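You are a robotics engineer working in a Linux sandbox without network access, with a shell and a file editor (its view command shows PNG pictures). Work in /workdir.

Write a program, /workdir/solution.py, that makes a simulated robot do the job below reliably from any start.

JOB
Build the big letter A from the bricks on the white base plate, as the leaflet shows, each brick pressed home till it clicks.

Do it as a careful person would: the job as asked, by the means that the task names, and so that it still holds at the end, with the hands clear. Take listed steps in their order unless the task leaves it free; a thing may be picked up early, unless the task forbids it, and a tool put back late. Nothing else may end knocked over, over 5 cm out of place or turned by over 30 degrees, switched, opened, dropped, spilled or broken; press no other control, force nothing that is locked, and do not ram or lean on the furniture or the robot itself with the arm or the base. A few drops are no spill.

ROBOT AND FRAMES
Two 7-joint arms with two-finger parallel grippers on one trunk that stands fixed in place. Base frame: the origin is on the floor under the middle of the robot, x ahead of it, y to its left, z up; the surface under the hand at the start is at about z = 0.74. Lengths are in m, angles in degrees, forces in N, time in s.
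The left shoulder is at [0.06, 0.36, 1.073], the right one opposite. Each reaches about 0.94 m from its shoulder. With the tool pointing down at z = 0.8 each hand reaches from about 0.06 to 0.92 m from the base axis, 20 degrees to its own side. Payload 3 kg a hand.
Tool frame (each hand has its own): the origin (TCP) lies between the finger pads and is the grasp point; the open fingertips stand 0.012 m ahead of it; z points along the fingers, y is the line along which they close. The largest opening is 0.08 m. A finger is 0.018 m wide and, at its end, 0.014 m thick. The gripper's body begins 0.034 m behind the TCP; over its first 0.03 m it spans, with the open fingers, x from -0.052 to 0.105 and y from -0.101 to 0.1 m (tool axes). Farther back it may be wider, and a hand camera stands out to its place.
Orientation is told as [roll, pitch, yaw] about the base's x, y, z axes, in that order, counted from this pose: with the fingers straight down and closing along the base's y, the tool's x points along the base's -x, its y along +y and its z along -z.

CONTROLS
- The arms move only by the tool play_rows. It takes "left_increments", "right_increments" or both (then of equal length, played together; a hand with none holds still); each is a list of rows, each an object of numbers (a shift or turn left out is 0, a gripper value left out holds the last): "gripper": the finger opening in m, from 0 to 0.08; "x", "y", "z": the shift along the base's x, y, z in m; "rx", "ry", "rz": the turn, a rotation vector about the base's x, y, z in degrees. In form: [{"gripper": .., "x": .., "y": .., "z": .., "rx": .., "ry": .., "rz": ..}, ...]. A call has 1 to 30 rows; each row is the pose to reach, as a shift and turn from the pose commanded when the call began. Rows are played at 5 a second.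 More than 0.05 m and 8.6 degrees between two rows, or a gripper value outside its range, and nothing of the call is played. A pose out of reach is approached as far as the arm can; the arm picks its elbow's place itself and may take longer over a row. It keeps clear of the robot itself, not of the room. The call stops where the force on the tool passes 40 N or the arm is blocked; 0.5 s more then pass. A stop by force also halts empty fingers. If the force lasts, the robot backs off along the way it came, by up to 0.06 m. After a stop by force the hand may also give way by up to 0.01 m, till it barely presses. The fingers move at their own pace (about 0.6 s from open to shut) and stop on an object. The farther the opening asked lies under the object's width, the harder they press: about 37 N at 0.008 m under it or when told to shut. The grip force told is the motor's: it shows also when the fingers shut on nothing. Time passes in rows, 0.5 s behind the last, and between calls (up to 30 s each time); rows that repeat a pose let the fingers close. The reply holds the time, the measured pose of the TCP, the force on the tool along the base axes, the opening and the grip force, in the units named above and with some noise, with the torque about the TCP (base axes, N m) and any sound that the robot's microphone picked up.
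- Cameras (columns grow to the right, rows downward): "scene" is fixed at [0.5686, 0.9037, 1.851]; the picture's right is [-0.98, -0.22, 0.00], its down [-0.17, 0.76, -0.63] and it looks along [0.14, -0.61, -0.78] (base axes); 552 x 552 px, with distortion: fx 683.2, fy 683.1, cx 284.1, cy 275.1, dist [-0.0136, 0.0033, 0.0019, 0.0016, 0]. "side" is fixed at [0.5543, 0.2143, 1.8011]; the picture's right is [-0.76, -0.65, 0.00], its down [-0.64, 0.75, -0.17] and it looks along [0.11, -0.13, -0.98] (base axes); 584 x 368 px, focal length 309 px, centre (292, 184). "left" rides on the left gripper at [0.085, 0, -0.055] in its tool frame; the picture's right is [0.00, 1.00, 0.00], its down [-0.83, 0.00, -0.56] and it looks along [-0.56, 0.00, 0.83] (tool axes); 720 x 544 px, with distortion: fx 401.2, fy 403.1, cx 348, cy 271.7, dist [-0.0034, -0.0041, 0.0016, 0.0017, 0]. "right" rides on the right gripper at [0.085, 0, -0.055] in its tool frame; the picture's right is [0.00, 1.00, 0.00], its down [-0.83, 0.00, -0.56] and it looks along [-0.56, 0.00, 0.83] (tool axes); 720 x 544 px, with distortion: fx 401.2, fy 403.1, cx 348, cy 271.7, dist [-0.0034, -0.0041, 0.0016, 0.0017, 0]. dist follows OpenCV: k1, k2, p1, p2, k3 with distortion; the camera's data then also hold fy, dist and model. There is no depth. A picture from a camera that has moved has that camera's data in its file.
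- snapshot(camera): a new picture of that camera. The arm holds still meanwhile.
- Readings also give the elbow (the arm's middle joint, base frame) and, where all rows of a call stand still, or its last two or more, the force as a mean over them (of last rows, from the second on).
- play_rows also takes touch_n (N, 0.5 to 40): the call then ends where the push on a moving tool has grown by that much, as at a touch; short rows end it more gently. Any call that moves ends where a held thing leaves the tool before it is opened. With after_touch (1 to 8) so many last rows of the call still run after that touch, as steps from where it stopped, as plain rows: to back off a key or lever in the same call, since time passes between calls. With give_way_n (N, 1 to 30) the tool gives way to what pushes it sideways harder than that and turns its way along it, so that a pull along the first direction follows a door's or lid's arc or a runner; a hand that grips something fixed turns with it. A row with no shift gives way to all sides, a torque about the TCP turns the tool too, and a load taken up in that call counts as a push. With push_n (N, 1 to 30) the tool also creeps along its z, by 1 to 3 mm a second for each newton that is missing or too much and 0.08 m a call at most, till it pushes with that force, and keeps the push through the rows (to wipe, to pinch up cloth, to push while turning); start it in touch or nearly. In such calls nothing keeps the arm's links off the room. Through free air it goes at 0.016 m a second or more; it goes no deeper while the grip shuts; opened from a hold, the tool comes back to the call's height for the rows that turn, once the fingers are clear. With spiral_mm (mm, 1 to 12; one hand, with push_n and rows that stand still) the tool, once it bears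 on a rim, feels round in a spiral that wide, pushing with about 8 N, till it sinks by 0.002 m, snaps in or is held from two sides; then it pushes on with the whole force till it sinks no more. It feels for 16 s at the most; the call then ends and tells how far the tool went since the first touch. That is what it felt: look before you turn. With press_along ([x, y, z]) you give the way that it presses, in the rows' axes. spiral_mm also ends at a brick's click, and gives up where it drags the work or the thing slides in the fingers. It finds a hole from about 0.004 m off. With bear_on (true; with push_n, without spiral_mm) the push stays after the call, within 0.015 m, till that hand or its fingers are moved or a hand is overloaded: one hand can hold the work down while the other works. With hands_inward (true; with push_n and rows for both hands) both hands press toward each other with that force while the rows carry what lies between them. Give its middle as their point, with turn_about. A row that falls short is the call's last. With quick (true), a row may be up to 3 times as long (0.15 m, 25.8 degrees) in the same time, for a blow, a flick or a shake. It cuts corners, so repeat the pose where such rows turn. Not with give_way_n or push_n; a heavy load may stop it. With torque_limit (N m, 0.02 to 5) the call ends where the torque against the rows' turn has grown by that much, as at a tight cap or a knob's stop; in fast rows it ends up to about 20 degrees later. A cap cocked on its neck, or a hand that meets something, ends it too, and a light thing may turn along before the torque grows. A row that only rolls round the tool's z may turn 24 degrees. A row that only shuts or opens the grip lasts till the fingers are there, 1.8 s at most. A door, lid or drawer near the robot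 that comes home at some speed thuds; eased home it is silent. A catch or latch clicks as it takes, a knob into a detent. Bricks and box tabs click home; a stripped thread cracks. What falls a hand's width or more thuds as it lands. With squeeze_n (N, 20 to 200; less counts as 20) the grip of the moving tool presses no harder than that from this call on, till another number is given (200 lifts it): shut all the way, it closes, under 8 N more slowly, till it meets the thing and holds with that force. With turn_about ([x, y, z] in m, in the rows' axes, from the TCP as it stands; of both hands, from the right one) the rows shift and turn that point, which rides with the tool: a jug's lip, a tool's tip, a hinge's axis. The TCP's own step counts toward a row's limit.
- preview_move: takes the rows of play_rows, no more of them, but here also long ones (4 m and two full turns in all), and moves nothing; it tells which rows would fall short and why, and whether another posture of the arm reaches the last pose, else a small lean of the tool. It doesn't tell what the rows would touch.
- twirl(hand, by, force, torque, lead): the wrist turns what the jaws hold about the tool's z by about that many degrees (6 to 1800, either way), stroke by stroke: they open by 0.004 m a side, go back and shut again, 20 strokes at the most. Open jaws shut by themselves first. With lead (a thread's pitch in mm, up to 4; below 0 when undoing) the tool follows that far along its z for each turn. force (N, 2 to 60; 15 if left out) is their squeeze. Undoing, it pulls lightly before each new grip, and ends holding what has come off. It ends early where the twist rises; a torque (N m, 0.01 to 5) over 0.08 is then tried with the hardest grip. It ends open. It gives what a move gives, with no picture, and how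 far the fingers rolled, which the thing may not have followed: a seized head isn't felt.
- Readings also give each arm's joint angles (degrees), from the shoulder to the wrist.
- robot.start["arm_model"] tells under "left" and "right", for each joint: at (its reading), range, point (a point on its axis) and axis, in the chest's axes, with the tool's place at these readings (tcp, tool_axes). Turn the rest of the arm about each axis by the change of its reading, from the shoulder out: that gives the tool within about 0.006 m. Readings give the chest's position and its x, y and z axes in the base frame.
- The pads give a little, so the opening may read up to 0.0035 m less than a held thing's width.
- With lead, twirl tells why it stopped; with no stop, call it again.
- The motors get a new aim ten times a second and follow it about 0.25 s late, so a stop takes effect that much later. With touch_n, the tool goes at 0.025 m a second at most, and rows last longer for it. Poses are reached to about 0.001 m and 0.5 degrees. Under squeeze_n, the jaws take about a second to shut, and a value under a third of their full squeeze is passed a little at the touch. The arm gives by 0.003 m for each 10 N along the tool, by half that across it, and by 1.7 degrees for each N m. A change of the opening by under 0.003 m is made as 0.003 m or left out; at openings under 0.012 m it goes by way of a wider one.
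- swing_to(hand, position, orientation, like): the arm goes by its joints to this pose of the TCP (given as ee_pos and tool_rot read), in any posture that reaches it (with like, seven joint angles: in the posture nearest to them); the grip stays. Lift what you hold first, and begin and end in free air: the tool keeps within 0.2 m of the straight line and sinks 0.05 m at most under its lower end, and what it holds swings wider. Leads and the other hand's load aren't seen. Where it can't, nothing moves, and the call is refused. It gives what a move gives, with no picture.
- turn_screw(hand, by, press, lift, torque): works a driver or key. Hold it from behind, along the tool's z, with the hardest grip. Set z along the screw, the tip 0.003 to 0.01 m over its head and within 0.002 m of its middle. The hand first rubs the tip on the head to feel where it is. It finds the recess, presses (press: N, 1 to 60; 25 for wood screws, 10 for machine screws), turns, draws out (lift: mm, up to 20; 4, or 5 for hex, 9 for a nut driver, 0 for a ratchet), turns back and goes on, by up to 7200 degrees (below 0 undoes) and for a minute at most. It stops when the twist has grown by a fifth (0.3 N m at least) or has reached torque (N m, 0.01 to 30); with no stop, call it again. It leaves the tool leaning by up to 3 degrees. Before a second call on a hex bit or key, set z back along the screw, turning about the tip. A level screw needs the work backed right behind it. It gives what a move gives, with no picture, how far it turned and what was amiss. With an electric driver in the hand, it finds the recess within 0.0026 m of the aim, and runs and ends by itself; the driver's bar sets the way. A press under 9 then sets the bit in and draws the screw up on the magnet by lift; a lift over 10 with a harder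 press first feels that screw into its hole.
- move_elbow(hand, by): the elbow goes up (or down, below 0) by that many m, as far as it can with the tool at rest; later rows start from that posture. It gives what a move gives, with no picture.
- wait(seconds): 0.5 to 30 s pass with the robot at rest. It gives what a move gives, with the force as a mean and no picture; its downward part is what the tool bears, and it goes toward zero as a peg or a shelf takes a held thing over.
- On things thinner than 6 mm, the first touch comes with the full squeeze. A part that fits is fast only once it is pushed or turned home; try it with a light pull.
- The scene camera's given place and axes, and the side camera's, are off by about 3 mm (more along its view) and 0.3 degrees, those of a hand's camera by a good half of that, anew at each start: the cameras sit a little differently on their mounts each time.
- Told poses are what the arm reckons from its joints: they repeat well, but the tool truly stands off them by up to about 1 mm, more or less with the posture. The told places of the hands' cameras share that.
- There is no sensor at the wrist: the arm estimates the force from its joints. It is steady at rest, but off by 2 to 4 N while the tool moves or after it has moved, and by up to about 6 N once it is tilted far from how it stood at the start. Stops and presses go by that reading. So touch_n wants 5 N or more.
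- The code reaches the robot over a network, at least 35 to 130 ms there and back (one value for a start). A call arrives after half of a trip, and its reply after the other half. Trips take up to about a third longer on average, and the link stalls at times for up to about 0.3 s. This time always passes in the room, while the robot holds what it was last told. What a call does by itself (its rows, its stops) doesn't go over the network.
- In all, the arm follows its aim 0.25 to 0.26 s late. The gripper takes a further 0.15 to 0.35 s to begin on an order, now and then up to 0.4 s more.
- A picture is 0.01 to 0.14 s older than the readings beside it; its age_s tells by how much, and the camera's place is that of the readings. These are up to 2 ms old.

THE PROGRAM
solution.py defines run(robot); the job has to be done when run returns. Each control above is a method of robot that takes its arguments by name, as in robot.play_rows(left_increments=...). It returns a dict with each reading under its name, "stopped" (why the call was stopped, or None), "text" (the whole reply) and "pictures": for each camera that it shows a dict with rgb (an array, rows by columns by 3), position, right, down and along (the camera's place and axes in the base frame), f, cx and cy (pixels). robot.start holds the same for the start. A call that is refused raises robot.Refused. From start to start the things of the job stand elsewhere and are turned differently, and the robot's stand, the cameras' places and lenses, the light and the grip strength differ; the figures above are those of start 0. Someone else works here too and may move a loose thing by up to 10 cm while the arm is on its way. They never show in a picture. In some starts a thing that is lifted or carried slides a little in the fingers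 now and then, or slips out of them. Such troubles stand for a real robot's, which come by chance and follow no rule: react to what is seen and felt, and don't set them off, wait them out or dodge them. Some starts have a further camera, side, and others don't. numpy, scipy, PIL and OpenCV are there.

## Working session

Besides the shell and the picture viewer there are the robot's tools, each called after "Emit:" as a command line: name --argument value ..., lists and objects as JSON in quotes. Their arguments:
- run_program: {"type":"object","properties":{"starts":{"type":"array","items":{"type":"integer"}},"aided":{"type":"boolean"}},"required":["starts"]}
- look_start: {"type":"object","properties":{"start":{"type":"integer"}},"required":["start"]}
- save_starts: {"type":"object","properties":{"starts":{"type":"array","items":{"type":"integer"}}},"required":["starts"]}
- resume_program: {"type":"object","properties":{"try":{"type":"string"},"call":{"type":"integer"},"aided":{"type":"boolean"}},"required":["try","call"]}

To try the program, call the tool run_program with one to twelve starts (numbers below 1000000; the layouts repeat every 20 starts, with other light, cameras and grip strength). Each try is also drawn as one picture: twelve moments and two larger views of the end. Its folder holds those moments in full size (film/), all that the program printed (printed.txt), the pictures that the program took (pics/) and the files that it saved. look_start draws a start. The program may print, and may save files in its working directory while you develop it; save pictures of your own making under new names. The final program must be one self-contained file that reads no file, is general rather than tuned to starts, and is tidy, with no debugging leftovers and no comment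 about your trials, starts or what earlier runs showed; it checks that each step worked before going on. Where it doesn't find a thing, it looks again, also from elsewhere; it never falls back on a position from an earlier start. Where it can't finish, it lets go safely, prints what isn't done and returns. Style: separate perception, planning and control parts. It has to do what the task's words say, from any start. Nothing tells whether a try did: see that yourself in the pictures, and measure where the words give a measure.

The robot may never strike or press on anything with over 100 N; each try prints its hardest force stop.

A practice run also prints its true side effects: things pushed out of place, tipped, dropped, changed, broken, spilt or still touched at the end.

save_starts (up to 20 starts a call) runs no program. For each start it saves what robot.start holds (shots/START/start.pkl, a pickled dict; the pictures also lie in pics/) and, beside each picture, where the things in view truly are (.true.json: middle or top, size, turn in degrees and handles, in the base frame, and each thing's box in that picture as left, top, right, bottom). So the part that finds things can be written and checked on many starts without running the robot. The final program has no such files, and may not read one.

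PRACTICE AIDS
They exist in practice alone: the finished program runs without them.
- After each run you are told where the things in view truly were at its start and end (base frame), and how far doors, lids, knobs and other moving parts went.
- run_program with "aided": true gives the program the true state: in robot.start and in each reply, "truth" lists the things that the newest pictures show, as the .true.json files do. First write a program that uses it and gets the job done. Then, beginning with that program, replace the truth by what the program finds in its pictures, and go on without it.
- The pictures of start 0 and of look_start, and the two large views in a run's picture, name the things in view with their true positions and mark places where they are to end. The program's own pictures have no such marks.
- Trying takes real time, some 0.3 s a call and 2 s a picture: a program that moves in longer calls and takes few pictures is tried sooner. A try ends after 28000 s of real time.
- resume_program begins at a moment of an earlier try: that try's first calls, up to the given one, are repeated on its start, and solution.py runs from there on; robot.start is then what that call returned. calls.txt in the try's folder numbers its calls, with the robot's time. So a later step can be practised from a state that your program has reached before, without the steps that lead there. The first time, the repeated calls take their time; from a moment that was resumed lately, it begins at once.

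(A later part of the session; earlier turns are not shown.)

```bash
cd /workdir; cat dev/src/30_find.py
```

```text
# ============================================================ perception: finding things

def mount_of(view):
    """A hand camera's true pose in the tool's frame, from the look of the open pads; None if that is unclear."""
    shifts = grid(np.arange(-7, 7.1), np.arange(-6, 6.1), np.arange(-6, 6.1, 1.5)) / 1000
    guess = best_guess(view, Pads(), view.tool, [shifted(view.tool, view.pose[:3, :3] @ s) for s in shifts], 3)
    fit = refine(view, Pads(), guess, [0.005] * 3 + [0.1] * 3, (4, 3, 3, 2, 2))
    return inverse(fit.pose) @ view.pose if fit.share() > 0.7 else None


def white_of(view):
    """The colour that the bright, nearly grey things (trays, plate, leaflet) have in a picture."""
    rgb = view.rgb[::3, ::3].reshape(-1, 3)
    rgb = rgb[(rgb.max(1) < 250) & (rgb.min(1) > 0.75 * np.median(rgb))]
    red, blue = np.log(rgb[:, 0] / rgb[:, 1]), np.log(rgb[:, 2] / rgb[:, 1])
    grey = rgb[(np.abs(red - 0.025) < 0.11) & (np.abs(blue + 0.05) < 0.11)]
    return np.median(grey / grey[:, 1:2], 0) if len(grey) > 300 else np.ones(3)


def upright(shape):
    return headings(shape, [-Z])


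def fallen(shape):
    return headings(shape, shape.bases[1:])


def leaning(shape):
    """Rotations of a brick that lies partly on something."""
    near = [swing(Z, base) @ turn(Z, way) @ turn(X, angle) @ Z
            for base in shape.bases for angle, step in ((14, 90), (30, 45)) for way in range(0, 360, step)]
    return headings(shape, near, 1.5)


def headings(shape, bases, coarse=1.0):
    """Rotations that lay a shape on one of these faces, all round, in steps that move its end by 4 mm."""
    count = int(2 * np.pi * np.linalg.norm(shape.high[:2]) / 0.004 / coarse)
    yaws = Rotation.from_euler("z", np.arange(count) * 2 * np.pi / count).as_matrix()
    return [R for base in bases
            for R in yaws[:count // len(shape.turns) if abs(base[2]) == 1 else count] @ swing(base, -Z)]


def silhouette_guesses(view, votes, blob, floor, shape, rotations, count):
    """The poses on a floor at which a shape's outline covers the most votes about a blob, with their scores."""
    cell, level = 0.0016, floor + 0.012
    extent = view.on_level(np.argwhere(blob)[::7, ::-1], level)[:, :2]
    low, high = extent.min(0) - 0.035, extent.max(0) + 0.035
    blurred = cv2.GaussianBlur(votes, (0, 0), 0.4 * cell / view.pixel_size(np.r_[extent[0], level]))
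    patch = sample(blurred, view.project(raster(low, high, cell, level)))
    scored = []
    for R in rotations:
        T = shape.resting(R, np.r_[(low + high) / 2, floor])
        outline = (view.through(apply(T, shape.hull), level)[:, :2] - low) / cell
        corner = outline.min(0)
        template = np.zeros(np.ceil(outline.max(0) - corner + 1).astype(int)[::-1], np.float32)
        if np.all(np.less(template.shape, patch.shape)):
            cv2.fillConvexPoly(template, cv2.convexHull(np.round(8 * (outline - corner)).astype(np.int32)), 1, shift=3)
            _, score, _, at = cv2.minMaxLoc(cv2.matchTemplate(patch, template, cv2.TM_CCORR))
            scored.append((score, shifted(T, np.r_[(at - corner) * cell, 0])))
    guesses = []
    for score, T in sorted(scored, key=lambda entry: -entry[0]):
        if len(guesses) < count and score > 0 and all(angle_between(T, other) > 14 for _, other in guesses):
            guesses.append((score, T))
    return guesses


def colour_share(view, brick):
    """How much of what a picture shows at a brick's place has its colour."""
    points = apply(brick.pose, brick.shape.inside)
    columns, rows = np.round(view.project(points[view.shows(points)])).astype(int).T
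    return view.masks[brick.kind.colour][rows, columns].mean() if len(rows) > 20 else 0.0


def fit_brick(view, kind, T, lean=3.0, least_in_view=0.4):
    """Fit a brick near the pose T. Returns it with a grade up to 0.75; above 0 the picture shows it there."""
    model, length = Assembly(kind.shape), kind.shape.high[0]
    shifts = grid(np.arange(-0.3, 0.301, 0.0015 / length) * length, (-0.0015, 0, 0.0015), [0])
    T = best_guess(view, model, T, [T @ pose(shift) for shift in shifts], max(1.5, 0.001 / view.pixel_size(T[:3, 3])))
    reach = np.clip(0.003 / view.pixel_size(T[:3, 3]), 4, 9)
    fit = refine(view, model, T, (0.01, 0.01, 0.004, lean, lean, 10), (reach, reach, 0.7 * reach, 3, 2, 2))
    brick = Brick(kind, fit.pose)
    in_view = view.shows(brick.hull).mean()
    body, holes = fit.share(fit.edges.kinds != HOLE), fit.share(fit.edges.kinds == HOLE, unseen=0.6)
    if in_view < least_in_view or holes < 0.3 or not TABLE_Z - 0.008 < brick.foot < Brick(kind, T).foot + 0.035:
        return brick, -1.0
    return brick, body + 0.5 * holes + colour_share(view, brick) - 1.75 - 0.3 * (1 - in_view)


def explain_blob(view, votes, blob, floors, kinds, tumbled):
    """The brick that fits a patch of colour best, or None. Only tumbled bricks may lie other than upright."""
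    best, best_grade = None, 0.0
    for attitudes, count, lean in ((upright, 4, 3.0), (fallen, 12, 6.0), (leaning, 30, 12.0))[:3 if tumbled else 1]:
        for floor in floors:
            guesses = [(score, kind, T) for kind in kinds for score, T in
                       silhouette_guesses(view, votes, blob, floor, kind.shape, attitudes(kind.shape), count)]
            least = 0.6 * max([score for score, _, _ in guesses], default=0)
            for score, kind, T in guesses:
                brick, grade = fit_brick(view, kind, T, lean, 0.65) if score >= least else (None, 0)
                if grade > best_grade:
                    best, best_grade = brick, grade
        if best_grade > (0.55 if attitudes is upright else 0.4):
            break
    return best


def floors_behind(view, blob, bricks):
    """The heights of what a blob's brick may lie on: the table, and the uppermost bricks right behind it."""
    pixel = np.argwhere(blob).mean(0)[::-1]
    tops = {round(brick.top, 2): brick.top for brick in bricks if brick.top < view.eye[2] - 0.05 and np.all(
        np.abs(apply(inverse(brick.pose), view.on_level(pixel, brick.top + 0.012)))[:2] < brick.shape.high[:2] + 0.016)}
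    return [TABLE_Z + 0.004] + sorted(tops.values())[-3:]


def find_bricks(view, known, kinds=KINDS, tumbled=False):
    """The loose bricks of these kinds that a picture shows whole, besides the known ones."""
    unclear = view.coloured | view.hidden()
    found = []
    for colour in dict.fromkeys(kind.colour for kind in kinds):
        untried = np.ones_like(unclear)
        while True:
            same = [brick.hull for brick in known + found if brick.kind.colour == colour]
            mask = view.masks[colour] & ~view.silhouette(same, 3)
            blob = largest_blob(view, mask & untried)
            if blob is None:
                break
            votes = np.where(mask, 1.0, np.where(unclear, -0.2, -1.0)).astype(np.float32)
            floors = floors_behind(view, blob, known if tumbled else [])
            brick = explain_blob(view, votes, blob, floors, [kind for kind in kinds if kind.colour == colour], tumbled)
            if brick and all(np.linalg.norm(brick.middle - other.middle) > 0.015 for other in known + found):
                found.append(brick)
            else:
                untried &= ~blob
    return found


def largest_blob(view, mask):
    """The largest patch of a mask that is big and thick enough for a brick and not cut off, or None."""
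    _, labels, stats, middles = cv2.connectedComponentsWithStats(
        cv2.morphologyEx(mask.astype(np.uint8), cv2.MORPH_OPEN, np.ones((5, 5), np.uint8)))
    for i in 1 + np.argsort(-stats[1:, cv2.CC_STAT_AREA]):
        spot = view.on_level(middles[i], TABLE_Z)
        area = stats[i, cv2.CC_STAT_AREA] * view.pixel_size(spot) ** 2
        whole = np.all(stats[i, :2] > 0) and np.all(stats[i, :2] + stats[i, 2:4] < view.size)
        if whole and unit(spot - view.eye)[2] < -0.4 and 0.0003 < area < 0.03:
            return labels == i
    return None


def fit_build(view, built, T, span=0.006, climb=0):
    """Fit the plate and the bricks on it, from a pose that is off by `span` at most; None if they aren't there.
    The studs look alike, so it may climb so many studs farther, as long as fewer edges are amiss there."""
    model, slack = Assembly(PLATE, built), (0.01, 0.01, 0.003, 0.5, 0.5, 5)
    step = 3 * view.pixel_size(T[:3, 3])
    shifts = np.arange(-span, span + step / 2, step)
    nearest = apply(inverse(T), view.on_level(view.c, TABLE_Z)).clip(PLATE.low, PLATE.high)
    guesses = [nudged(T, change, nearest) for change in grid(shifts, shifts, [0], [0], [0], np.arange(-3, 3.1))]
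    fit = refine(view, model, best_guess(view, model, T, guesses, 2), slack)
    for _ in range(climb if fit.share() > 0.4 else 0):
        rival = max((refine(view, model, fit.pose @ pose(PITCH * way), slack, (3, 2, 2)) for way in (X, -X, Y, -Y)),
                    key=Fit.share)
        if rival.share() < fit.share() + 0.02:
            break
        fit = rival
    plate, outline = fit.edges.parts == 0, fit.edges.kinds == OUTLINE
    good = fit.share() > 0.55 and fit.share(~plate, 1.0) > 0.4 and fit.share(plate & outline, 1.0) > 0.3
    return fit if good and fit.hit.sum() > 120 else None


def stayed_behind(before, after, built, T):
    """Whether the plate and its bricks kept their place in the room while the camera moved between two
    pictures, rather than their place in the picture. False also if that is unclear."""
    edges = Assembly(PLATE, built).edges(before, T)
    pixels, _, normals = trace(before, T, edges)
    points = apply(T, edges.points)
    steps = np.arange(-4, 4.1)[:, None] * normals[:, None]
    if after.shows(points).sum() < 20:
        return False

    def across(view, at):
        profiles = sample(np.log(view.rgb + 15), at[:, None] + steps)
        return profiles - profiles.mean(1, keepdims=True)

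    carried, stayed = (np.abs(across(before, pixels) - across(after, at)).mean((1, 2))[after.shows(points)]
                       for at in (pixels, after.project(points)))
    note(f"    stayed? {len(stayed)} {carried.mean():.3f} {stayed.mean():.3f}")
    return stayed.mean() < carried.mean()


def pale_rectangles(view, size, yaws):
    """Poses on the table at which a pale rectangle (half its length and width, its height) stands out
    from the wood around it, the best first."""
    cell, ring_width = 0.003, 0.012
    points = raster((0.2, -0.65), (1.05, 0.65), cell, TABLE_Z + size[2])
    pale = np.clip((0.14 - view.saturation) / 0.05, -1, 1)
    pale[view.coloured | view.hidden()] = 0
    votes = sample(cv2.blur(pale, (3, 3)), view.project(points))
    count = int((np.linalg.norm(size[:2]) + 2 * ring_width) / cell)
    offsets = np.stack(np.meshgrid(*[np.arange(-count, count + 1) * cell] * 2), -1)
    scores = []
    for yaw in yaws:
        outside = (np.abs(offsets @ turn(Z, yaw)[:2, :2]) - size[:2]).max(-1)
        inner, ring = (outside < 0) & (outside > -0.05), (outside >= 0) & (outside < ring_width)
        scores.append(cv2.filter2D(votes, -1, (inner / inner.sum() - ring / ring.sum()).astype(np.float32)))
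    best, yaw_at = np.max(scores, 0), yaws[np.argmax(scores, 0)]
    while best.max() > 0:
        at = np.unravel_index(best.argmax(), best.shape)
        yield flat_pose(*points[at][:2], TABLE_Z, yaw_at[at])
        best[np.linalg.norm(points - points[at], axis=-1) < size[1]] = 0


def find_build(view, built, last=None):
    """Look for the plate with the bricks on it where it last was, and all over a picture; None if it isn't there."""
    fits = [] if last is None else [fit_build(view, built, last, climb=6)]
    for guess in itertools.islice(pale_rectangles(view, PLATE.high, np.arange(0, 180, 3)), 5):
        if any(fit and fit.share() > 0.88 for fit in fits):
            break
        fits += [fit_build(view, built, guess @ half, 0.008, climb=6) for half in PLATE.turns]
    return max((fit for fit in fits if fit and fit.share() > 0.75), key=Fit.share, default=None)


def find_trays(view):
    """The poses of the trays whose rim a picture shows nearly all round."""
    guesses = itertools.islice(pale_rectangles(view, TRAY, np.arange(-44, 45, 2)), 2)
    fits = [refine(view, Rim(), guess, (0.01, 0.01, 0.002, 0.2, 0.2, 3), (6, 5, 4, 3, 2, 2)) for guess in guesses]
    return [fit.pose for fit in fits if fit.share() > 0.85 and fit.hit.sum() > 90]


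def fit_held(view, held):
    """The held brick in the tool's frame as the picture shows it, from where it should be; None if unclear.
    Between the pads it can slide along them and swivel about the closing line; of the poses that fit
    about equally well, the one that has changed least is taken."""
    model, expected = Assembly(held.shape), view.tool @ held.pose
    x, y, z = view.tool[:3, :3].T
    grip = apply(inverse(held.pose), np.zeros(3))

    def slid(span, step, swivel, give):
        T, shifts = nudged(expected, np.r_[0, 0, 0, swivel * y], grip), np.arange(-span, span + 1e-6, step)
        T = best_guess(view, model, T, [shifted(T, a * x + b * z) for a, b in grid(shifts, shifts)], 4)
        return refine(view, model, T, [0.003] * 3 + [give] * 3, (6, 4, 3, 2, 2, 2))

    def choice(fits):
        fit = next(fit for fit in fits if fit.share() >= max(map(Fit.share, fits)) - 0.06)
        good = fit.share() > 0.55 and fit.share(fit.edges.kinds == HOLE, 1.0) > 0.5
        return Brick(held.kind, inverse(view.tool) @ fit.pose) if good else None

    near = [slid(0.003, 0.001, 0, give) for give in (0.1, 2)]
    return choice(near) or choice([slid(0.014, 0.002, swivel, 2) for swivel in sorted(range(-45, 46, 3), key=abs)])


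class Scene:
    """What is known of the table: the plate's pose, the bricks built on it (in its frame), the loose ones,
    and the trays."""

    def __init__(self):
        self.plate, self.built, self.loose, self.trays = None, [], [], []
        self.certain = False    # the plate was last seen as a whole
        self.fresh = []         # the loose bricks that the last picture showed
        self.felt = []          # boxes where the fingers met something that no picture explains
        self.tumbled = set()    # the kinds of which a brick may lie other than upright

    def structure(self):
        return [brick.carried(self.plate) for brick in self.built]

    def obstacles(self, besides=None):
        boxes = [brick.box for brick in self.structure() + self.loose if brick is not besides] + self.felt
        boxes += [box for tray in self.trays for box in rim_boxes(tray)]
        return boxes + ([] if self.plate is None else [PLATE.box(self.plate)])

    def on_model(self, brick):
        """Whether a loose brick lies on the plate or the bricks on it, or right beside them."""
        return gap(brick.box, [PLATE.box(self.plate)] + [other.box for other in self.structure()]) < 0.01

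    def floor_at(self, point):
        inside = any(np.all(np.abs(apply(inverse(tray), point))[:2] < TRAY[:2]) for tray in self.trays)
        return TABLE_Z + TRAY_FLOOR * inside

    def surplus(self, kind):
        """How many more bricks of a kind are known than the letter has."""
        return sum(brick.kind == kind for brick in self.built + self.loose) - sum(brick.kind == kind for brick in LETTER)

    def missing(self):
        return [kind for kind in KINDS if self.surplus(kind) < 0]

    def see_trays(self, view):
        for seen in find_trays(view):
            tray = flat_pose(seen[0, 3], seen[1, 3], TABLE_Z, heading(seen[:, 0]))
            self.trays = [other for other in self.trays if distance(tray, other) > TRAY[0]] + [tray]

    def see_bricks(self, view):
        """Follow the known bricks in a picture, forget those that are gone, and look for the missing ones."""
        view = view.without(brick.box for brick in self.structure())
        fresh, unseen, doubtful = [], [], []
        for brick in self.loose:
            part = view.without(other.box for other in self.loose if other is not brick)
            sight = brick.middle - view.eye
            if part.shows(brick.hull).mean() < 0.5 or (unit(sight)[2] > -0.45 and np.linalg.norm(sight) > 0.2):
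                unseen.append(brick)
                continue
            fitted, grade = fit_brick(part, brick.kind, brick.pose)
            if grade > (0.25 if brick.kind in self.tumbled else 0):
                fresh.append(fitted)
            elif colour_share(part, brick) > 0.4:
                doubtful.append(brick)
        self.loose = fresh + unseen
        for kind in self.missing():
            if kind in self.tumbled:
                fresh += find_bricks(view, self.structure() + fresh + unseen, [kind], tumbled=True)
        fresh += find_bricks(view, self.structure() + fresh + unseen)
        doubtful = [brick for brick in doubtful
                    if all(np.linalg.norm(brick.middle - other.middle) > 0.025 for other in fresh)]
        self.fresh, self.loose = fresh, fresh + unseen + doubtful
        for brick in self.loose[::-1]:
            if self.surplus(brick.kind) > 0:
                self.loose.remove(brick)

    def find_build(self, view):
        """Look for the plate with its bricks in a picture from afar; says whether it was seen."""
        fit = find_build(view.without(brick.box for brick in self.loose), self.built, self.plate)
        note(f"    find_build {fit and round(fit.share(), 2)} {fit and self.plate is not None and np.round((fit.pose - self.plate)[:3, 3] * 1000, 1)}")
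        if fit:
            self.plate, self.certain = fit.pose, True
        return fit

    def follow_build(self, view):
        """Measure the plate's pose in a close picture. As that shows only a part of it, whose studs could be
        taken for others, the fit is None unless the plate lies much as it did."""
        fit = fit_build(view.without(brick.box for brick in self.loose), self.built, self.plate, climb=not self.certain)
        note(f"    follow {fit and round(fit.share(), 2)} {fit and fit.hit.sum()} {fit and np.round((fit.pose - self.plate)[:3, 3] * 1000, 1)} {fit and round(angle_between(fit.pose, self.plate), 1)}")
        least_share, most_shift = (0.7, 0.006) if self.certain else (0.8, 0.003)
        if not fit or fit.share() < least_share or np.abs(change_between(self.plate, fit.pose) / np.repeat((most_shift, 2), 3)).max() > 1:
            return None
        self.plate, self.certain = fit.pose, False
        return fit

    def shows_newest(self, view, fit):
        """Whether a picture, with the plate's fit in it, shows the brick that was built in last at its place."""
        *others, newest = self.structure()
        view = view.without(brick.box for brick in others)
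        note(f"    newest: {fit and round(fit.share(), 2)} {fit and round(fit.share(fit.edges.parts == len(self.built)), 2)} {colour_share(view, newest):.2f}")
        return bool(fit) and fit.share(fit.edges.parts == len(self.built)) > 0.5 and colour_share(view, newest) > 0.4
```

```bash
cd /workdir; cat dev/src/40_plan.py dev/src/50_arm.py
```

```text
# ============================================================ planning

ARM_LENGTH = 0.708                      # from shoulder to wrist, with the elbow still a little bent
WRIST_BEHIND, WRIST_ASIDE = 0.207, 0.088
MOST_ROLL, MOST_TILT = 150, 56          # of the tool: from its last joint's middle, and from straight down
MOST_ACROSS = 0.27                      # how far a hand goes into the other one's half of the table
GRIP_HEIGHT = 0.018                     # of the TCP over an upright brick's underside

Grasp = namedtuple("Grasp", "hold width cost")      # hold: the tool's pose in the brick's frame
Plan = namedtuple("Plan", "cost arm brick grasp opening goal final")    # final: the goal is in the letter


class Solids:
    """A set of boxes, packed for telling distances."""

    def __init__(self, boxes):
        self.middles = np.array([apply(T, (low + high) / 2) for T, low, high in boxes]).reshape(-1, 3)
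        self.halves = np.array([(high - low) / 2 for _, low, high in boxes]).reshape(-1, 3)
        self.axes = np.array([T[:3, :3].T for T, _, _ in boxes]).reshape(-1, 3, 3)
        self.corners = np.array([corners_of(box) for box in boxes]).reshape(-1, 3)
        self.radii = np.linalg.norm(self.halves, axis=1)

    def gaps(self, others, T=np.eye(4), most=0.03):
        """How far each box, moved by T, is from the others (by separating axes); below 0 where they overlap."""
        between = others.middles - apply(T, self.middles)[:, None]
        i, j = np.nonzero(np.linalg.norm(between, axis=-1) - self.radii[:, None] - others.radii < most)
        own, theirs = self.axes[i] @ T[:3, :3].T, others.axes[j]
        crossed = np.cross(own[:, :, None], theirs[:, None]).reshape(-1, 9, 3)
        axes = np.concatenate([own, theirs, unit(crossed + 1e-9 * Z)], 1)
        extents = sum(np.sum(np.abs(axes @ sides.transpose(0, 2, 1)) * halves[:, None], -1)
                      for sides, halves in ((own, self.halves[i]), (theirs, others.halves[j])))
        gaps = np.full(len(self.radii), most)
        np.minimum.at(gaps, i, (np.abs(np.sum(axes * between[i, j][:, None], -1)) - extents).max(1))
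        return gaps


def gap(box, others):
    return Solids([box]).gaps(Solids(others))[0]


@functools.cache
def hand(opening):
    return Solids(hand_boxes(np.eye(4), opening))


def strain(arm, tools):
    """A cost for each of an array of tool poses: 0 where the arm is at ease, infinite where it can't get there."""
    z = tools[:, :3, 2]
    back = arm.shoulder - (tools[:, :3, 3] - WRIST_BEHIND * z)
    aside = unit(back - np.sum(back * z, 1, keepdims=True) * z)
    stretch = np.linalg.norm(back - WRIST_ASIDE * aside, axis=1)
    roll = np.degrees(np.arctan2(np.sum(aside * tools[:, :3, 1], 1), np.sum(aside * tools[:, :3, 0], 1)))
    roll = np.abs(wrap(roll - arm.middle_roll))
    tilt = np.degrees(np.arccos(np.clip(-z[:, 2], -1, 1)))
    across = -arm.outward * tools[:, 1, 3]
    cost = (np.maximum(stretch - 0.675, 0) / 0.01 + np.maximum(roll - 100, 0) / 30 + tilt / 12
            + np.maximum(across - 0.08, 0) / 0.04)
    possible = (stretch < ARM_LENGTH) & (roll < MOST_ROLL) & (tilt < MOST_TILT) & (across < MOST_ACROSS)
    return np.where(possible, cost, np.inf)


@functools.cache
def grasps_of(shape, for_building):
    """The ways to hold a brick between two opposite faces. For building it is held high, from above,
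    and near its middle."""
    a, b, _ = shape.high
    middle = -0.005 * shape.sloped
    along = [middle, -0.002] if shape.sloped else [0, -0.004, 0.004, -0.008, 0.008, -0.013, 0.013]
    across, heights = [0, -0.005, 0.005], [GRIP_HEIGHT]
    angles = [0, -10, 10, -20, 20, -28, 28]
    if not for_building:
        along = [middle, -0.010, 0.002] if shape.sloped else [0, -0.008, 0.008, 0.008 - a, a - 0.008]
        heights, angles = [GRIP_HEIGHT, 0.0115, 0.0055], [base + step for base in range(0, 360, 90)
                                                           for step in (0, -18, 18, -36, 36, 45)]
    faces = [(np.eye(3), 2 * b, grid(along, [0], heights))]
    if shape is SHORT or (shape.sloped and not for_building):
        faces.append((turn(Z, 90), 2 * a, grid([0], across, [0.004] if shape.sloped else heights)))
    if not for_building:
        thickness = BRICK_H + STUD_H
        faces.append((turn(X, 90), thickness, grid([-0.008] if shape.sloped else along, across, [thickness / 2])))
    grasps = []
    for rank, (axes, width, points) in enumerate(faces):
        for point, angle, half in itertools.product(points, angles, SHORT.turns):
            hold = pose(point, axes @ turn(Y, angle) @ DOWN) @ half
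            if for_building:    # the fingertips stay as high as straight ones, over the studs below
                hold = shifted(hold, (GRIP_HEIGHT - FINGERTIP - apply(hold, hand(width).corners[:16])[:, 2].min()) * Z)
            off_middle = 0 if for_building else min(np.hypot(point[0] - middle, point[1]), 0.02)
            if hand(width).gaps(Solids([shape.box(np.eye(4))]), hold)[4:].min() > 0.003:
                grasps.append(Grasp(hold, width, 1.5 * rank + off_middle / 0.008))
    return grasps


def opening_for(tool, width, obstacles, extras):
    """The widest of the openings (so much more than the width) at which the hand is clear, or None."""
    def clear(opening):
        gaps = hand(opening).gaps(obstacles, tool, 0.005)
        return gaps[:2].min() > 0.0005 and gaps[2:].min() > 0.003

    return next((width + extra for extra in extras if clear(width + extra)), None) if clear(width) else None


def grasp_costs(arms, brick, grasps):
    """For each arm and grasp, the cost of holding a brick as it lies; infinite if the hand would meet the floor."""
    tools = brick.pose @ np.array([grasp.hold for grasp in grasps])
    lowest = (tools[:, 2, :3] @ hand(0.05).corners.T).min(1) + tools[:, 2, 3]
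    return np.where(lowest > min(brick.foot, TABLE_Z + 0.006) + 0.001, [strain(arm, tools) for arm in arms], np.inf)


def transfers(arms, brick, goals, obstacles, press_point=None, limit=400):
    """The plans that take a brick to one of the goal poses in one grasp, the best first.
    A brick that is to be built in is best held over the middle of the studs that it goes on: the press point."""
    if not goals:
        return
    final = press_point is not None
    grasps = grasps_of(brick.shape, final)
    picks = brick.pose @ np.array([grasp.hold for grasp in grasps])
    effort = [np.linalg.norm((picks - arm.pose)[:, :3] * (0.3, 0.3, 0.3, 5), axis=(1, 2)) for arm in arms]
    taking = grasp_costs(arms, brick, grasps) + effort + [grasp.cost for grasp in grasps]
    totals = taking + np.array([grasp_costs(arms, Brick(brick.kind, goal), grasps) for goal in goals])
    if final:
        grips = np.array([apply(goal, [grasp.hold[:3, 3] for grasp in grasps]) for goal in goals])
        totals += np.linalg.norm((grips - press_point)[:, None, :, :2], axis=-1) / 0.006
    openings, waiting = {}, []
    for flat in np.argsort(totals, axis=None)[:np.isfinite(totals).sum()]:
        g, a, i = np.unravel_index(flat, totals.shape)
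        while waiting and waiting[0].cost <= totals[g, a, i]:
            yield waiting.pop(0)
        if i not in openings:
            openings[i] = opening_for(picks[i], grasps[i].width, obstacles, (0.024, 0.016, 0.010, 0.006))
        limit -= bool(openings[i])
        if limit < 0:
            break
        if openings[i] and opening_for(goals[g] @ grasps[i].hold, grasps[i].width, obstacles, [0.012]):
            tight = max(0.016 - (openings[i] - grasps[i].width), 0) / 0.003
            plan = Plan(totals[g, a, i] + tight, arms[a], brick, grasps[i], openings[i], goals[g], final)
            bisect.insort(waiting, plan, key=lambda one: one.cost)
    yield from waiting


def lying_poses(shape, base, point, obstacles):
    """The poses, all round, in which a shape lies on that face at a point with room about it."""
    body = Solids([shape.box(np.eye(4))])
    poses = (shape.resting(turn(Z, yaw) @ swing(base, -Z), point) for yaw in range(0, 360, 20))
    return [T for T in poses if body.gaps(obstacles, T)[0] > 0.008]


def free_spots(scene, obstacles, near, count=12):
    """Points in the trays and on the table between them that have the most room about them."""
    corners = np.vstack([corners_of(box) for tray in scene.trays for box in rim_boxes(tray)]
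                        + [corners_of(PLATE.box(scene.plate))])
    outline = ConvexHull(corners[:, :2])
    points = raster(outline.min_bound, outline.max_bound, 0.015, TABLE_Z).reshape(-1, 3)
    points = points[np.max(points[:, :2] @ outline.equations[:, :2].T + outline.equations[:, 2], 1) < -0.035]
    room = Solids([Box(pose(point), np.zeros(3), 0.03 * Z) for point in points]).gaps(obstacles, most=0.08)
    spots = []
    for point in points[np.argsort(0.04 * np.linalg.norm(points - near, axis=1) - room)]:
        if len(spots) < count and all(np.linalg.norm(point - other) > 0.04 for other in spots):
            spots.append(np.r_[point[:2], scene.floor_at(point)])
    return spots


def lowest_face(brick):
    return min([-Z, Z, Y, -Y, X, -X], key=lambda face: brick.pose[2, :3] @ face)


def leavings(arm, goals, obstacles):
    """Those of the goal poses at which an arm can leave its brick as it holds it, the easiest first."""
    tools = np.array(goals).reshape(-1, 4, 4) @ inverse(arm.held.pose)
    costs = strain(arm, tools) + [angle_between(tool, arm.pose) / 1000 for tool in tools]
    for i in np.argsort(costs)[:np.isfinite(costs).sum()]:
        tool = shifted(tools[i], 0.0022 * Z)      # the brick can go the last of its way without the fingers
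        lowest = apply(tool, hand(WIDE_OPEN).corners)[:, 2].min()
        clear = hand(arm.opening + 0.012).gaps(obstacles, tool, 0.005).min() > -0.0003
        if clear and lowest > min(Brick(arm.held.kind, goals[i]).foot, TABLE_Z + TRAY_FLOOR):
            yield goals[i]


def ways_to_put_down(arm, scene):
    """Poses at which the held brick can be left for now: upright if that is possible, at last as it is held."""
    obstacles, brick = Solids(scene.obstacles()), arm.held.carried(arm.pose)
    spots = free_spots(scene, obstacles, brick.middle)
    for base, spot in itertools.product((-Z, lowest_face(brick)), spots):
        yield from itertools.islice(leavings(arm, lying_poses(brick.shape, base, spot, obstacles), obstacles), 2)
    yield from (brick.shape.resting(brick.pose[:3, :3], spot) for spot in spots)


class Planner:
    """Finds what to do next for one place in the letter."""

    def __init__(self, arms, scene, slot):
        self.arms, self.scene, self.kind, self.goal = arms, scene, slot.kind, slot.carried(scene.plate)
        self.press_point = apply(self.goal.pose, np.vstack(supports(slot)).mean(0))

    def building(self, brick, obstacles):
        goals = [self.goal.pose @ half for half in brick.shape.turns]
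        return transfers(self.arms, brick, goals, obstacles, self.press_point)

    def righting_in_place(self, brick, obstacles):
        poses = lying_poses(brick.shape, -Z, np.r_[brick.middle[:2], brick.foot], obstacles)
        return transfers(self.arms, brick, poses, obstacles)

    def laying(self, brick, base, obstacles, onward=None):
        """The plans that lay a brick on that face at a free spot from which `onward` has a plan."""
        for spot in free_spots(self.scene, obstacles, brick.middle):
            poses = lying_poses(brick.shape, base, spot, obstacles)
            if any(transfers(self.arms, brick, poses, obstacles)):
                poses = [T for T in poses if onward is None or any(onward(Brick(brick.kind, T), obstacles))]
                yield from itertools.islice(transfers(self.arms, brick, poses, obstacles), 2)

    def plans(self):
        """The most direct ways first: build a brick in; lay it upright where it can be built in from;
        turn it part of the way; move a neighbour out of its way."""
        scene = self.scene
        on_plate = [brick for brick in scene.loose if scene.on_model(brick)]
        bricks = [brick for brick in scene.loose if brick.kind == self.kind]
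        bricks = {brick: Solids(scene.obstacles(brick)) for brick in [b for b in bricks if b in on_plate] or bricks}
        yield from heapq.merge(*(self.building(*entry) for entry in bricks.items()
                                 if gap(self.goal.box, [other.box for other in on_plate if other is not entry[0]]) > 0),
                               key=lambda plan: plan.cost)
        for brick, obstacles in bricks.items():
            yield from self.laying(brick, -Z, obstacles, self.building)
        for brick, obstacles in bricks.items():
            for base in (Y, -Y, -X, X) if tilt_of(brick.pose) > 30 else ():
                yield from self.laying(brick, base, obstacles, self.righting_in_place)
        near = [other for other in scene.loose if other not in bricks
                and (other in on_plate or gap(other.box, [brick.box for brick in bricks]) < 0.025)]
        for brick in near + list(bricks):
            yield from self.laying(brick, lowest_face(brick), Solids(scene.obstacles(brick)))


def poking(arm, point):
    """The tool's pose at which the shut fingertips rest on a point: turned as it is, or leaning out if it is far."""
    outwards = turn(Z, heading(point - arm.shoulder))
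    tools = []
    for R in [swing(arm.aim[:3, 2], -Z) @ arm.aim[:3, :3]] + [outwards @ turn(Y, -lean) @ DOWN for lean in range(0, 29, 4)]:
        tips = hand(0.0).corners[:16] @ R.T
        tools.append(pose(point - tips[tips[:, 2] < tips[:, 2].min() + 0.002].mean(0), R))
    return tools[np.argmin(strain(arm, np.array(tools)) + np.linspace(0, 0.1, len(tools)))]


def glide(arm, start, goal, step=0.045):
    """Tool poses on the straight way from one to another, turning the way that the arm's last joint allows."""
    def yaw_of(T):
        easy = heading(T[:3, 3] - arm.shoulder) + arm.middle_roll
        return easy + wrap(heading((swing(T[:3, 2], -Z) @ T[:3, :3] @ DOWN)[:, 0]) - easy)

    first, last = yaw_of(start), yaw_of(goal)
    lean = np.degrees(np.arccos(np.clip(start[:3, 2] @ goal[:3, 2], -1, 1)))
    count = int(max(distance(start, goal) / step, np.hypot(1.3 * lean, 1.2 * (last - first)) / 8.0)) + 1
    return [pose((1 - f) * start[:3, 3] + f * goal[:3, 3],
                 swing(-Z, unit((1 - f) * start[:3, 2] + f * goal[:3, 2])) @ turn(Z, first + f * (last - first)) @ DOWN)
            for f in np.arange(1, count + 1) / count]


def route(arm, start, goal, obstacles, held=None):
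    """Waypoints from one tool pose to another: up, across with the hand and its load clear of all, and down."""
    points = np.vstack([hand(WIDE_OPEN).corners] + ([held.hull] if held else []))
    corners = np.vstack([np.linspace(*corners_of(box)[ends], 8) for box in obstacles for ends in ([1, 7], [3, 5])]
                        + [np.empty((0, 3))])
    height = 0.0
    for T in [start] + glide(arm, start, goal, 0.02):
        placed = apply(T, points)
        below = placed[:, 2] - T[2, 3]
        radii = np.linalg.norm(placed[:, :2] - T[:2, 3], axis=1)
        near = np.linalg.norm(corners[:, None, :2] - T[:2, 3], axis=-1) < radii + 0.03
        height = max(height, TABLE_Z + 0.03 - below.min(), np.max((corners[:, 2:] - below)[near], initial=0))
    height += 0.012
    up, over = (shifted(T, max(height - T[2, 3], 0) * Z) for T in (start, goal))
    return [T for T, end in ((up, start), (over, goal)) if distance(T, end) > 0.002] + [goal]


def parking(arm):
    return pose((0.46, 0.64 * arm.outward, 1.05), turn(Z, 35 * arm.outward) @ DOWN)


def viewpoint(x, y, z=1.08, lean=20):
    return pose((x, y, z), turn(Y, lean) @ DOWN)


# ============================================================ control

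JOINT_STIFFNESS = 3000                  # N m for each radian, at the shoulder, the elbow and the wrist
GIVE_ACROSS, GIVE_ALONG = 0.00015, 0.0003   # m for each N, of the tool itself
HARDEST_PRESS = 36
PARKED_POSTURE = [-35, -10, 0, 135, 0, 55, 0]


class Setback(Exception):
    """A step didn't work; the job looks again and makes a new plan."""


class HeldUp(Setback):
    """An arm met something, or fell short, on a way that was taken to be free."""


class Arm:
    """One arm with its gripper and camera."""

    def __init__(self, robot, side):
        self.robot, self.side = robot, side
        self.outward = 1 if side == "left" else -1
        model = robot.start["arm_model"][side]
        self.shoulder = np.add(robot.start["chest position"], np.array(model["point"][0]) @ robot.start["chest axes"])
        self.middle_roll = self.outward * np.mean(model["range"][-1])   # the arms mirror each other
        self.mount = self.white = None
        self.held = None        # the brick in the fingers, in the tool's frame
        self.clicks = 0
        self.read(robot.start)
        self.aim = self.pose    # the commanded pose, from which rows count

    def read(self, reply):
        rotation = Rotation.from_euler("xyz", reply[f"{self.side}_tool_rot"], degrees=True).as_matrix()
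        self.pose = pose(reply[f"{self.side}_ee_pos"], rotation @ DOWN)
        self.opening, self.squeeze = reply[f"{self.side}_grip_width"], reply[f"{self.side}_grasp_force"]
        self.force = np.array(reply[f"{self.side}_wrist_force"])
        self.joints, self.elbow = list(reply[f"{self.side}_joint angles"]), reply[f"{self.side}_elbow"]
        self.stopped = reply.get("stopped")
        self.text = reply.get("text")
        log("joints", CALLS[0], self.side, self.joints, np.round(self.pose[:3, 3], 2))

    def call(self, control, **arguments):
        """Use one of the robot's controls, and count the clicks heard meanwhile."""
        try:
            reply = getattr(self.robot, control)(**arguments)
        except self.robot.Refused as refusal:
            raise Setback(f"{control} was refused: {refusal}") from refusal
        self.clicks += "click" in str(reply.get("heard"))
        if reply.get("heard"): note(f"    heard {reply['heard']} in {control}")
        return reply

    def rows(self, poses, opening=None):
        grip = {} if opening is None else {"gripper": float(opening)}
        rows, last = [], np.zeros(3)
        for T in poses:
            change = change_between(self.aim, T)
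            if np.linalg.norm(change[3:] - last) > 180:     # a turn goes on past half a revolution
                change[3:] -= 360 * unit(change[3:])
            last = change[3:]
            rows.append(dict(zip(("x", "y", "z", "rx", "ry", "rz"), change.tolist()), **grip))
        return {f"{self.side}_increments": rows}

    def play(self, poses, opening=None, **options):
        """Play one call's rows, and notice if the held brick has left the fingers."""
        self.read(self.call("play_rows", **self.rows(poses, opening), **options))
        self.aim = self.pose if self.stopped else poses[-1]
        if self.stopped and not options: note("    STOP " + self.stopped[:110])
        if self.held and self.opening < 0.012:
            raise Setback(f"the {self.held.name} slipped out of the fingers")

    def move(self, *waypoints, opening=None):
        """Go through free air, lingering for a row at each corner."""
        poses = []
        for start, goal in zip((self.aim,) + waypoints, waypoints):
            poses += poses[-1:] + glide(self, start, goal)
        while poses:
            count = len(poses) if len(poses) <= 30 else min(30, len(poses) - 4)
            self.play(poses[:count], opening)
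            short = distance(self.pose, self.aim)
            if short > 0.0015: note(f"    short {short*1000:.1f} {angle_between(self.pose, self.aim):.1f} " + self.text[-300:] * bool(short > 0.003))
            self.aim = blend(self.aim, self.pose, 1.0 if short > 0.003 else 0.2)
            if self.stopped or short > 0.008:
                raise HeldUp(f"the {self.side} arm was held up: {self.stopped or 'it fell short'}")
            poses = poses[count:]
            if poses:
                poses = glide(self, self.aim, poses[0]) + poses[1:]

    def is_wound(self):
        """Whether the shoulder's joints have wandered against each other, towards their ends."""
        return abs(self.joints[2]) > 45

    def swing_to(self, goal, posture):
        orientation = Rotation.from_matrix(goal[:3, :3] @ DOWN).as_euler("xyz", degrees=True)
        self.read(self.call("swing_to", hand=self.side, position=goal[:3, 3].tolist(),
                            orientation=orientation.tolist(), like=posture))
        self.aim = self.pose

    def can_move(self, *waypoints):
        poses = [T for start, goal in zip((self.aim,) + waypoints, waypoints) for T in glide(self, start, goal)]
        picked = np.unique(np.linspace(0, len(poses) - 1, 30).round().astype(int))
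        try:
            preview = self.call("preview_move", **self.rows([poses[i] for i in picked]))
        except Setback:
            return False
        if "short" in preview["text"]: note("    " + preview["text"][:200])
        return f"{self.side} hand would fall short" not in preview

    def rise(self, height):
        self.move(shifted(self.aim, height * Z))

    def feel_down(self, goal, force, step):
        """Go slowly to a pose, but stop at a touch."""
        self.play(glide(self, self.aim, goal, max(step, distance(self.aim, goal) / 28)), touch_n=force)

    def give(self):
        """How far the tool is shifted and turned by each newton with which the work pushes it up."""
        tip, along = self.pose[:3, 3], self.pose[:3, 2]
        levers = tip - np.array([self.shoulder, self.elbow, tip - WRIST_BEHIND * along])
        turns = np.cross(levers, Z) / JOINT_STIFFNESS
        shift = np.cross(turns, levers).sum(0) + GIVE_ACROSS * Z + (GIVE_ALONG - GIVE_ACROSS) * along[2] * along
        return np.r_[shift, np.degrees(turns.sum(0))]

    def press(self, touch, force, most, seat=None):
        """From the pose at which the tool touches, push down with that force, then ever harder till there is
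        a click, and ease off again. The aim leans against the arm's give, so that the push is straight."""
        clicks, give = self.clicks, self.give()
        sunk, poses = 0.0, glide(self, self.aim, touch, 0.001)
        for _ in range(7):
            force = min(force, most)
            goal = shifted(nudged(touch, -force * give, np.zeros(3)), -sunk * Z)
            poses += glide(self, (poses or [self.aim])[-1], goal, 0.0016)
            self.play(poses + poses[-1:])
            note("pressed", self, seat)
            log("press", repr([self.side, force, self.aim.tolist(), self.pose.tolist(), self.force.tolist(), list(self.elbow), touch.tolist()]))
            if self.clicks > clicks or self.stopped or self.force[2] > most - 2:
                break
            sunk, force, poses = sunk + (force - self.force[2]) * give[2], force + 6, []
        rest = shifted(self.pose, 0.0002 * Z)
        self.play([blend(self.aim, rest, 0.6), rest])

    def grip(self, opening):
        self.play([self.aim], opening)

    def release(self, opening):
        self.held = None
        self.grip(opening)

    def look(self):
        """A new picture of the hand's camera; the first one with open fingers also calibrates it."""
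        picture = self.call("snapshot", camera=self.side)["pictures"][self.side]
        remember(self)
        if self.white is None:
            self.white = white_of(View(picture))
        if self.mount is None and self.opening > WIDE_OPEN - 0.0002:
            self.mount = mount_of(View(picture))
        view = View(picture, CAMERA_MOUNT if self.mount is None else self.mount, self.white)
        return view.without(Box(T, low - 0.0015, high + 0.0015) for T, low, high in finger_boxes(view.tool, self.opening))

    def past_load(self, view):
        """The view with the held brick as a blocker."""
        return view.without([self.held.carried(view.tool).box] if self.held else [])
```

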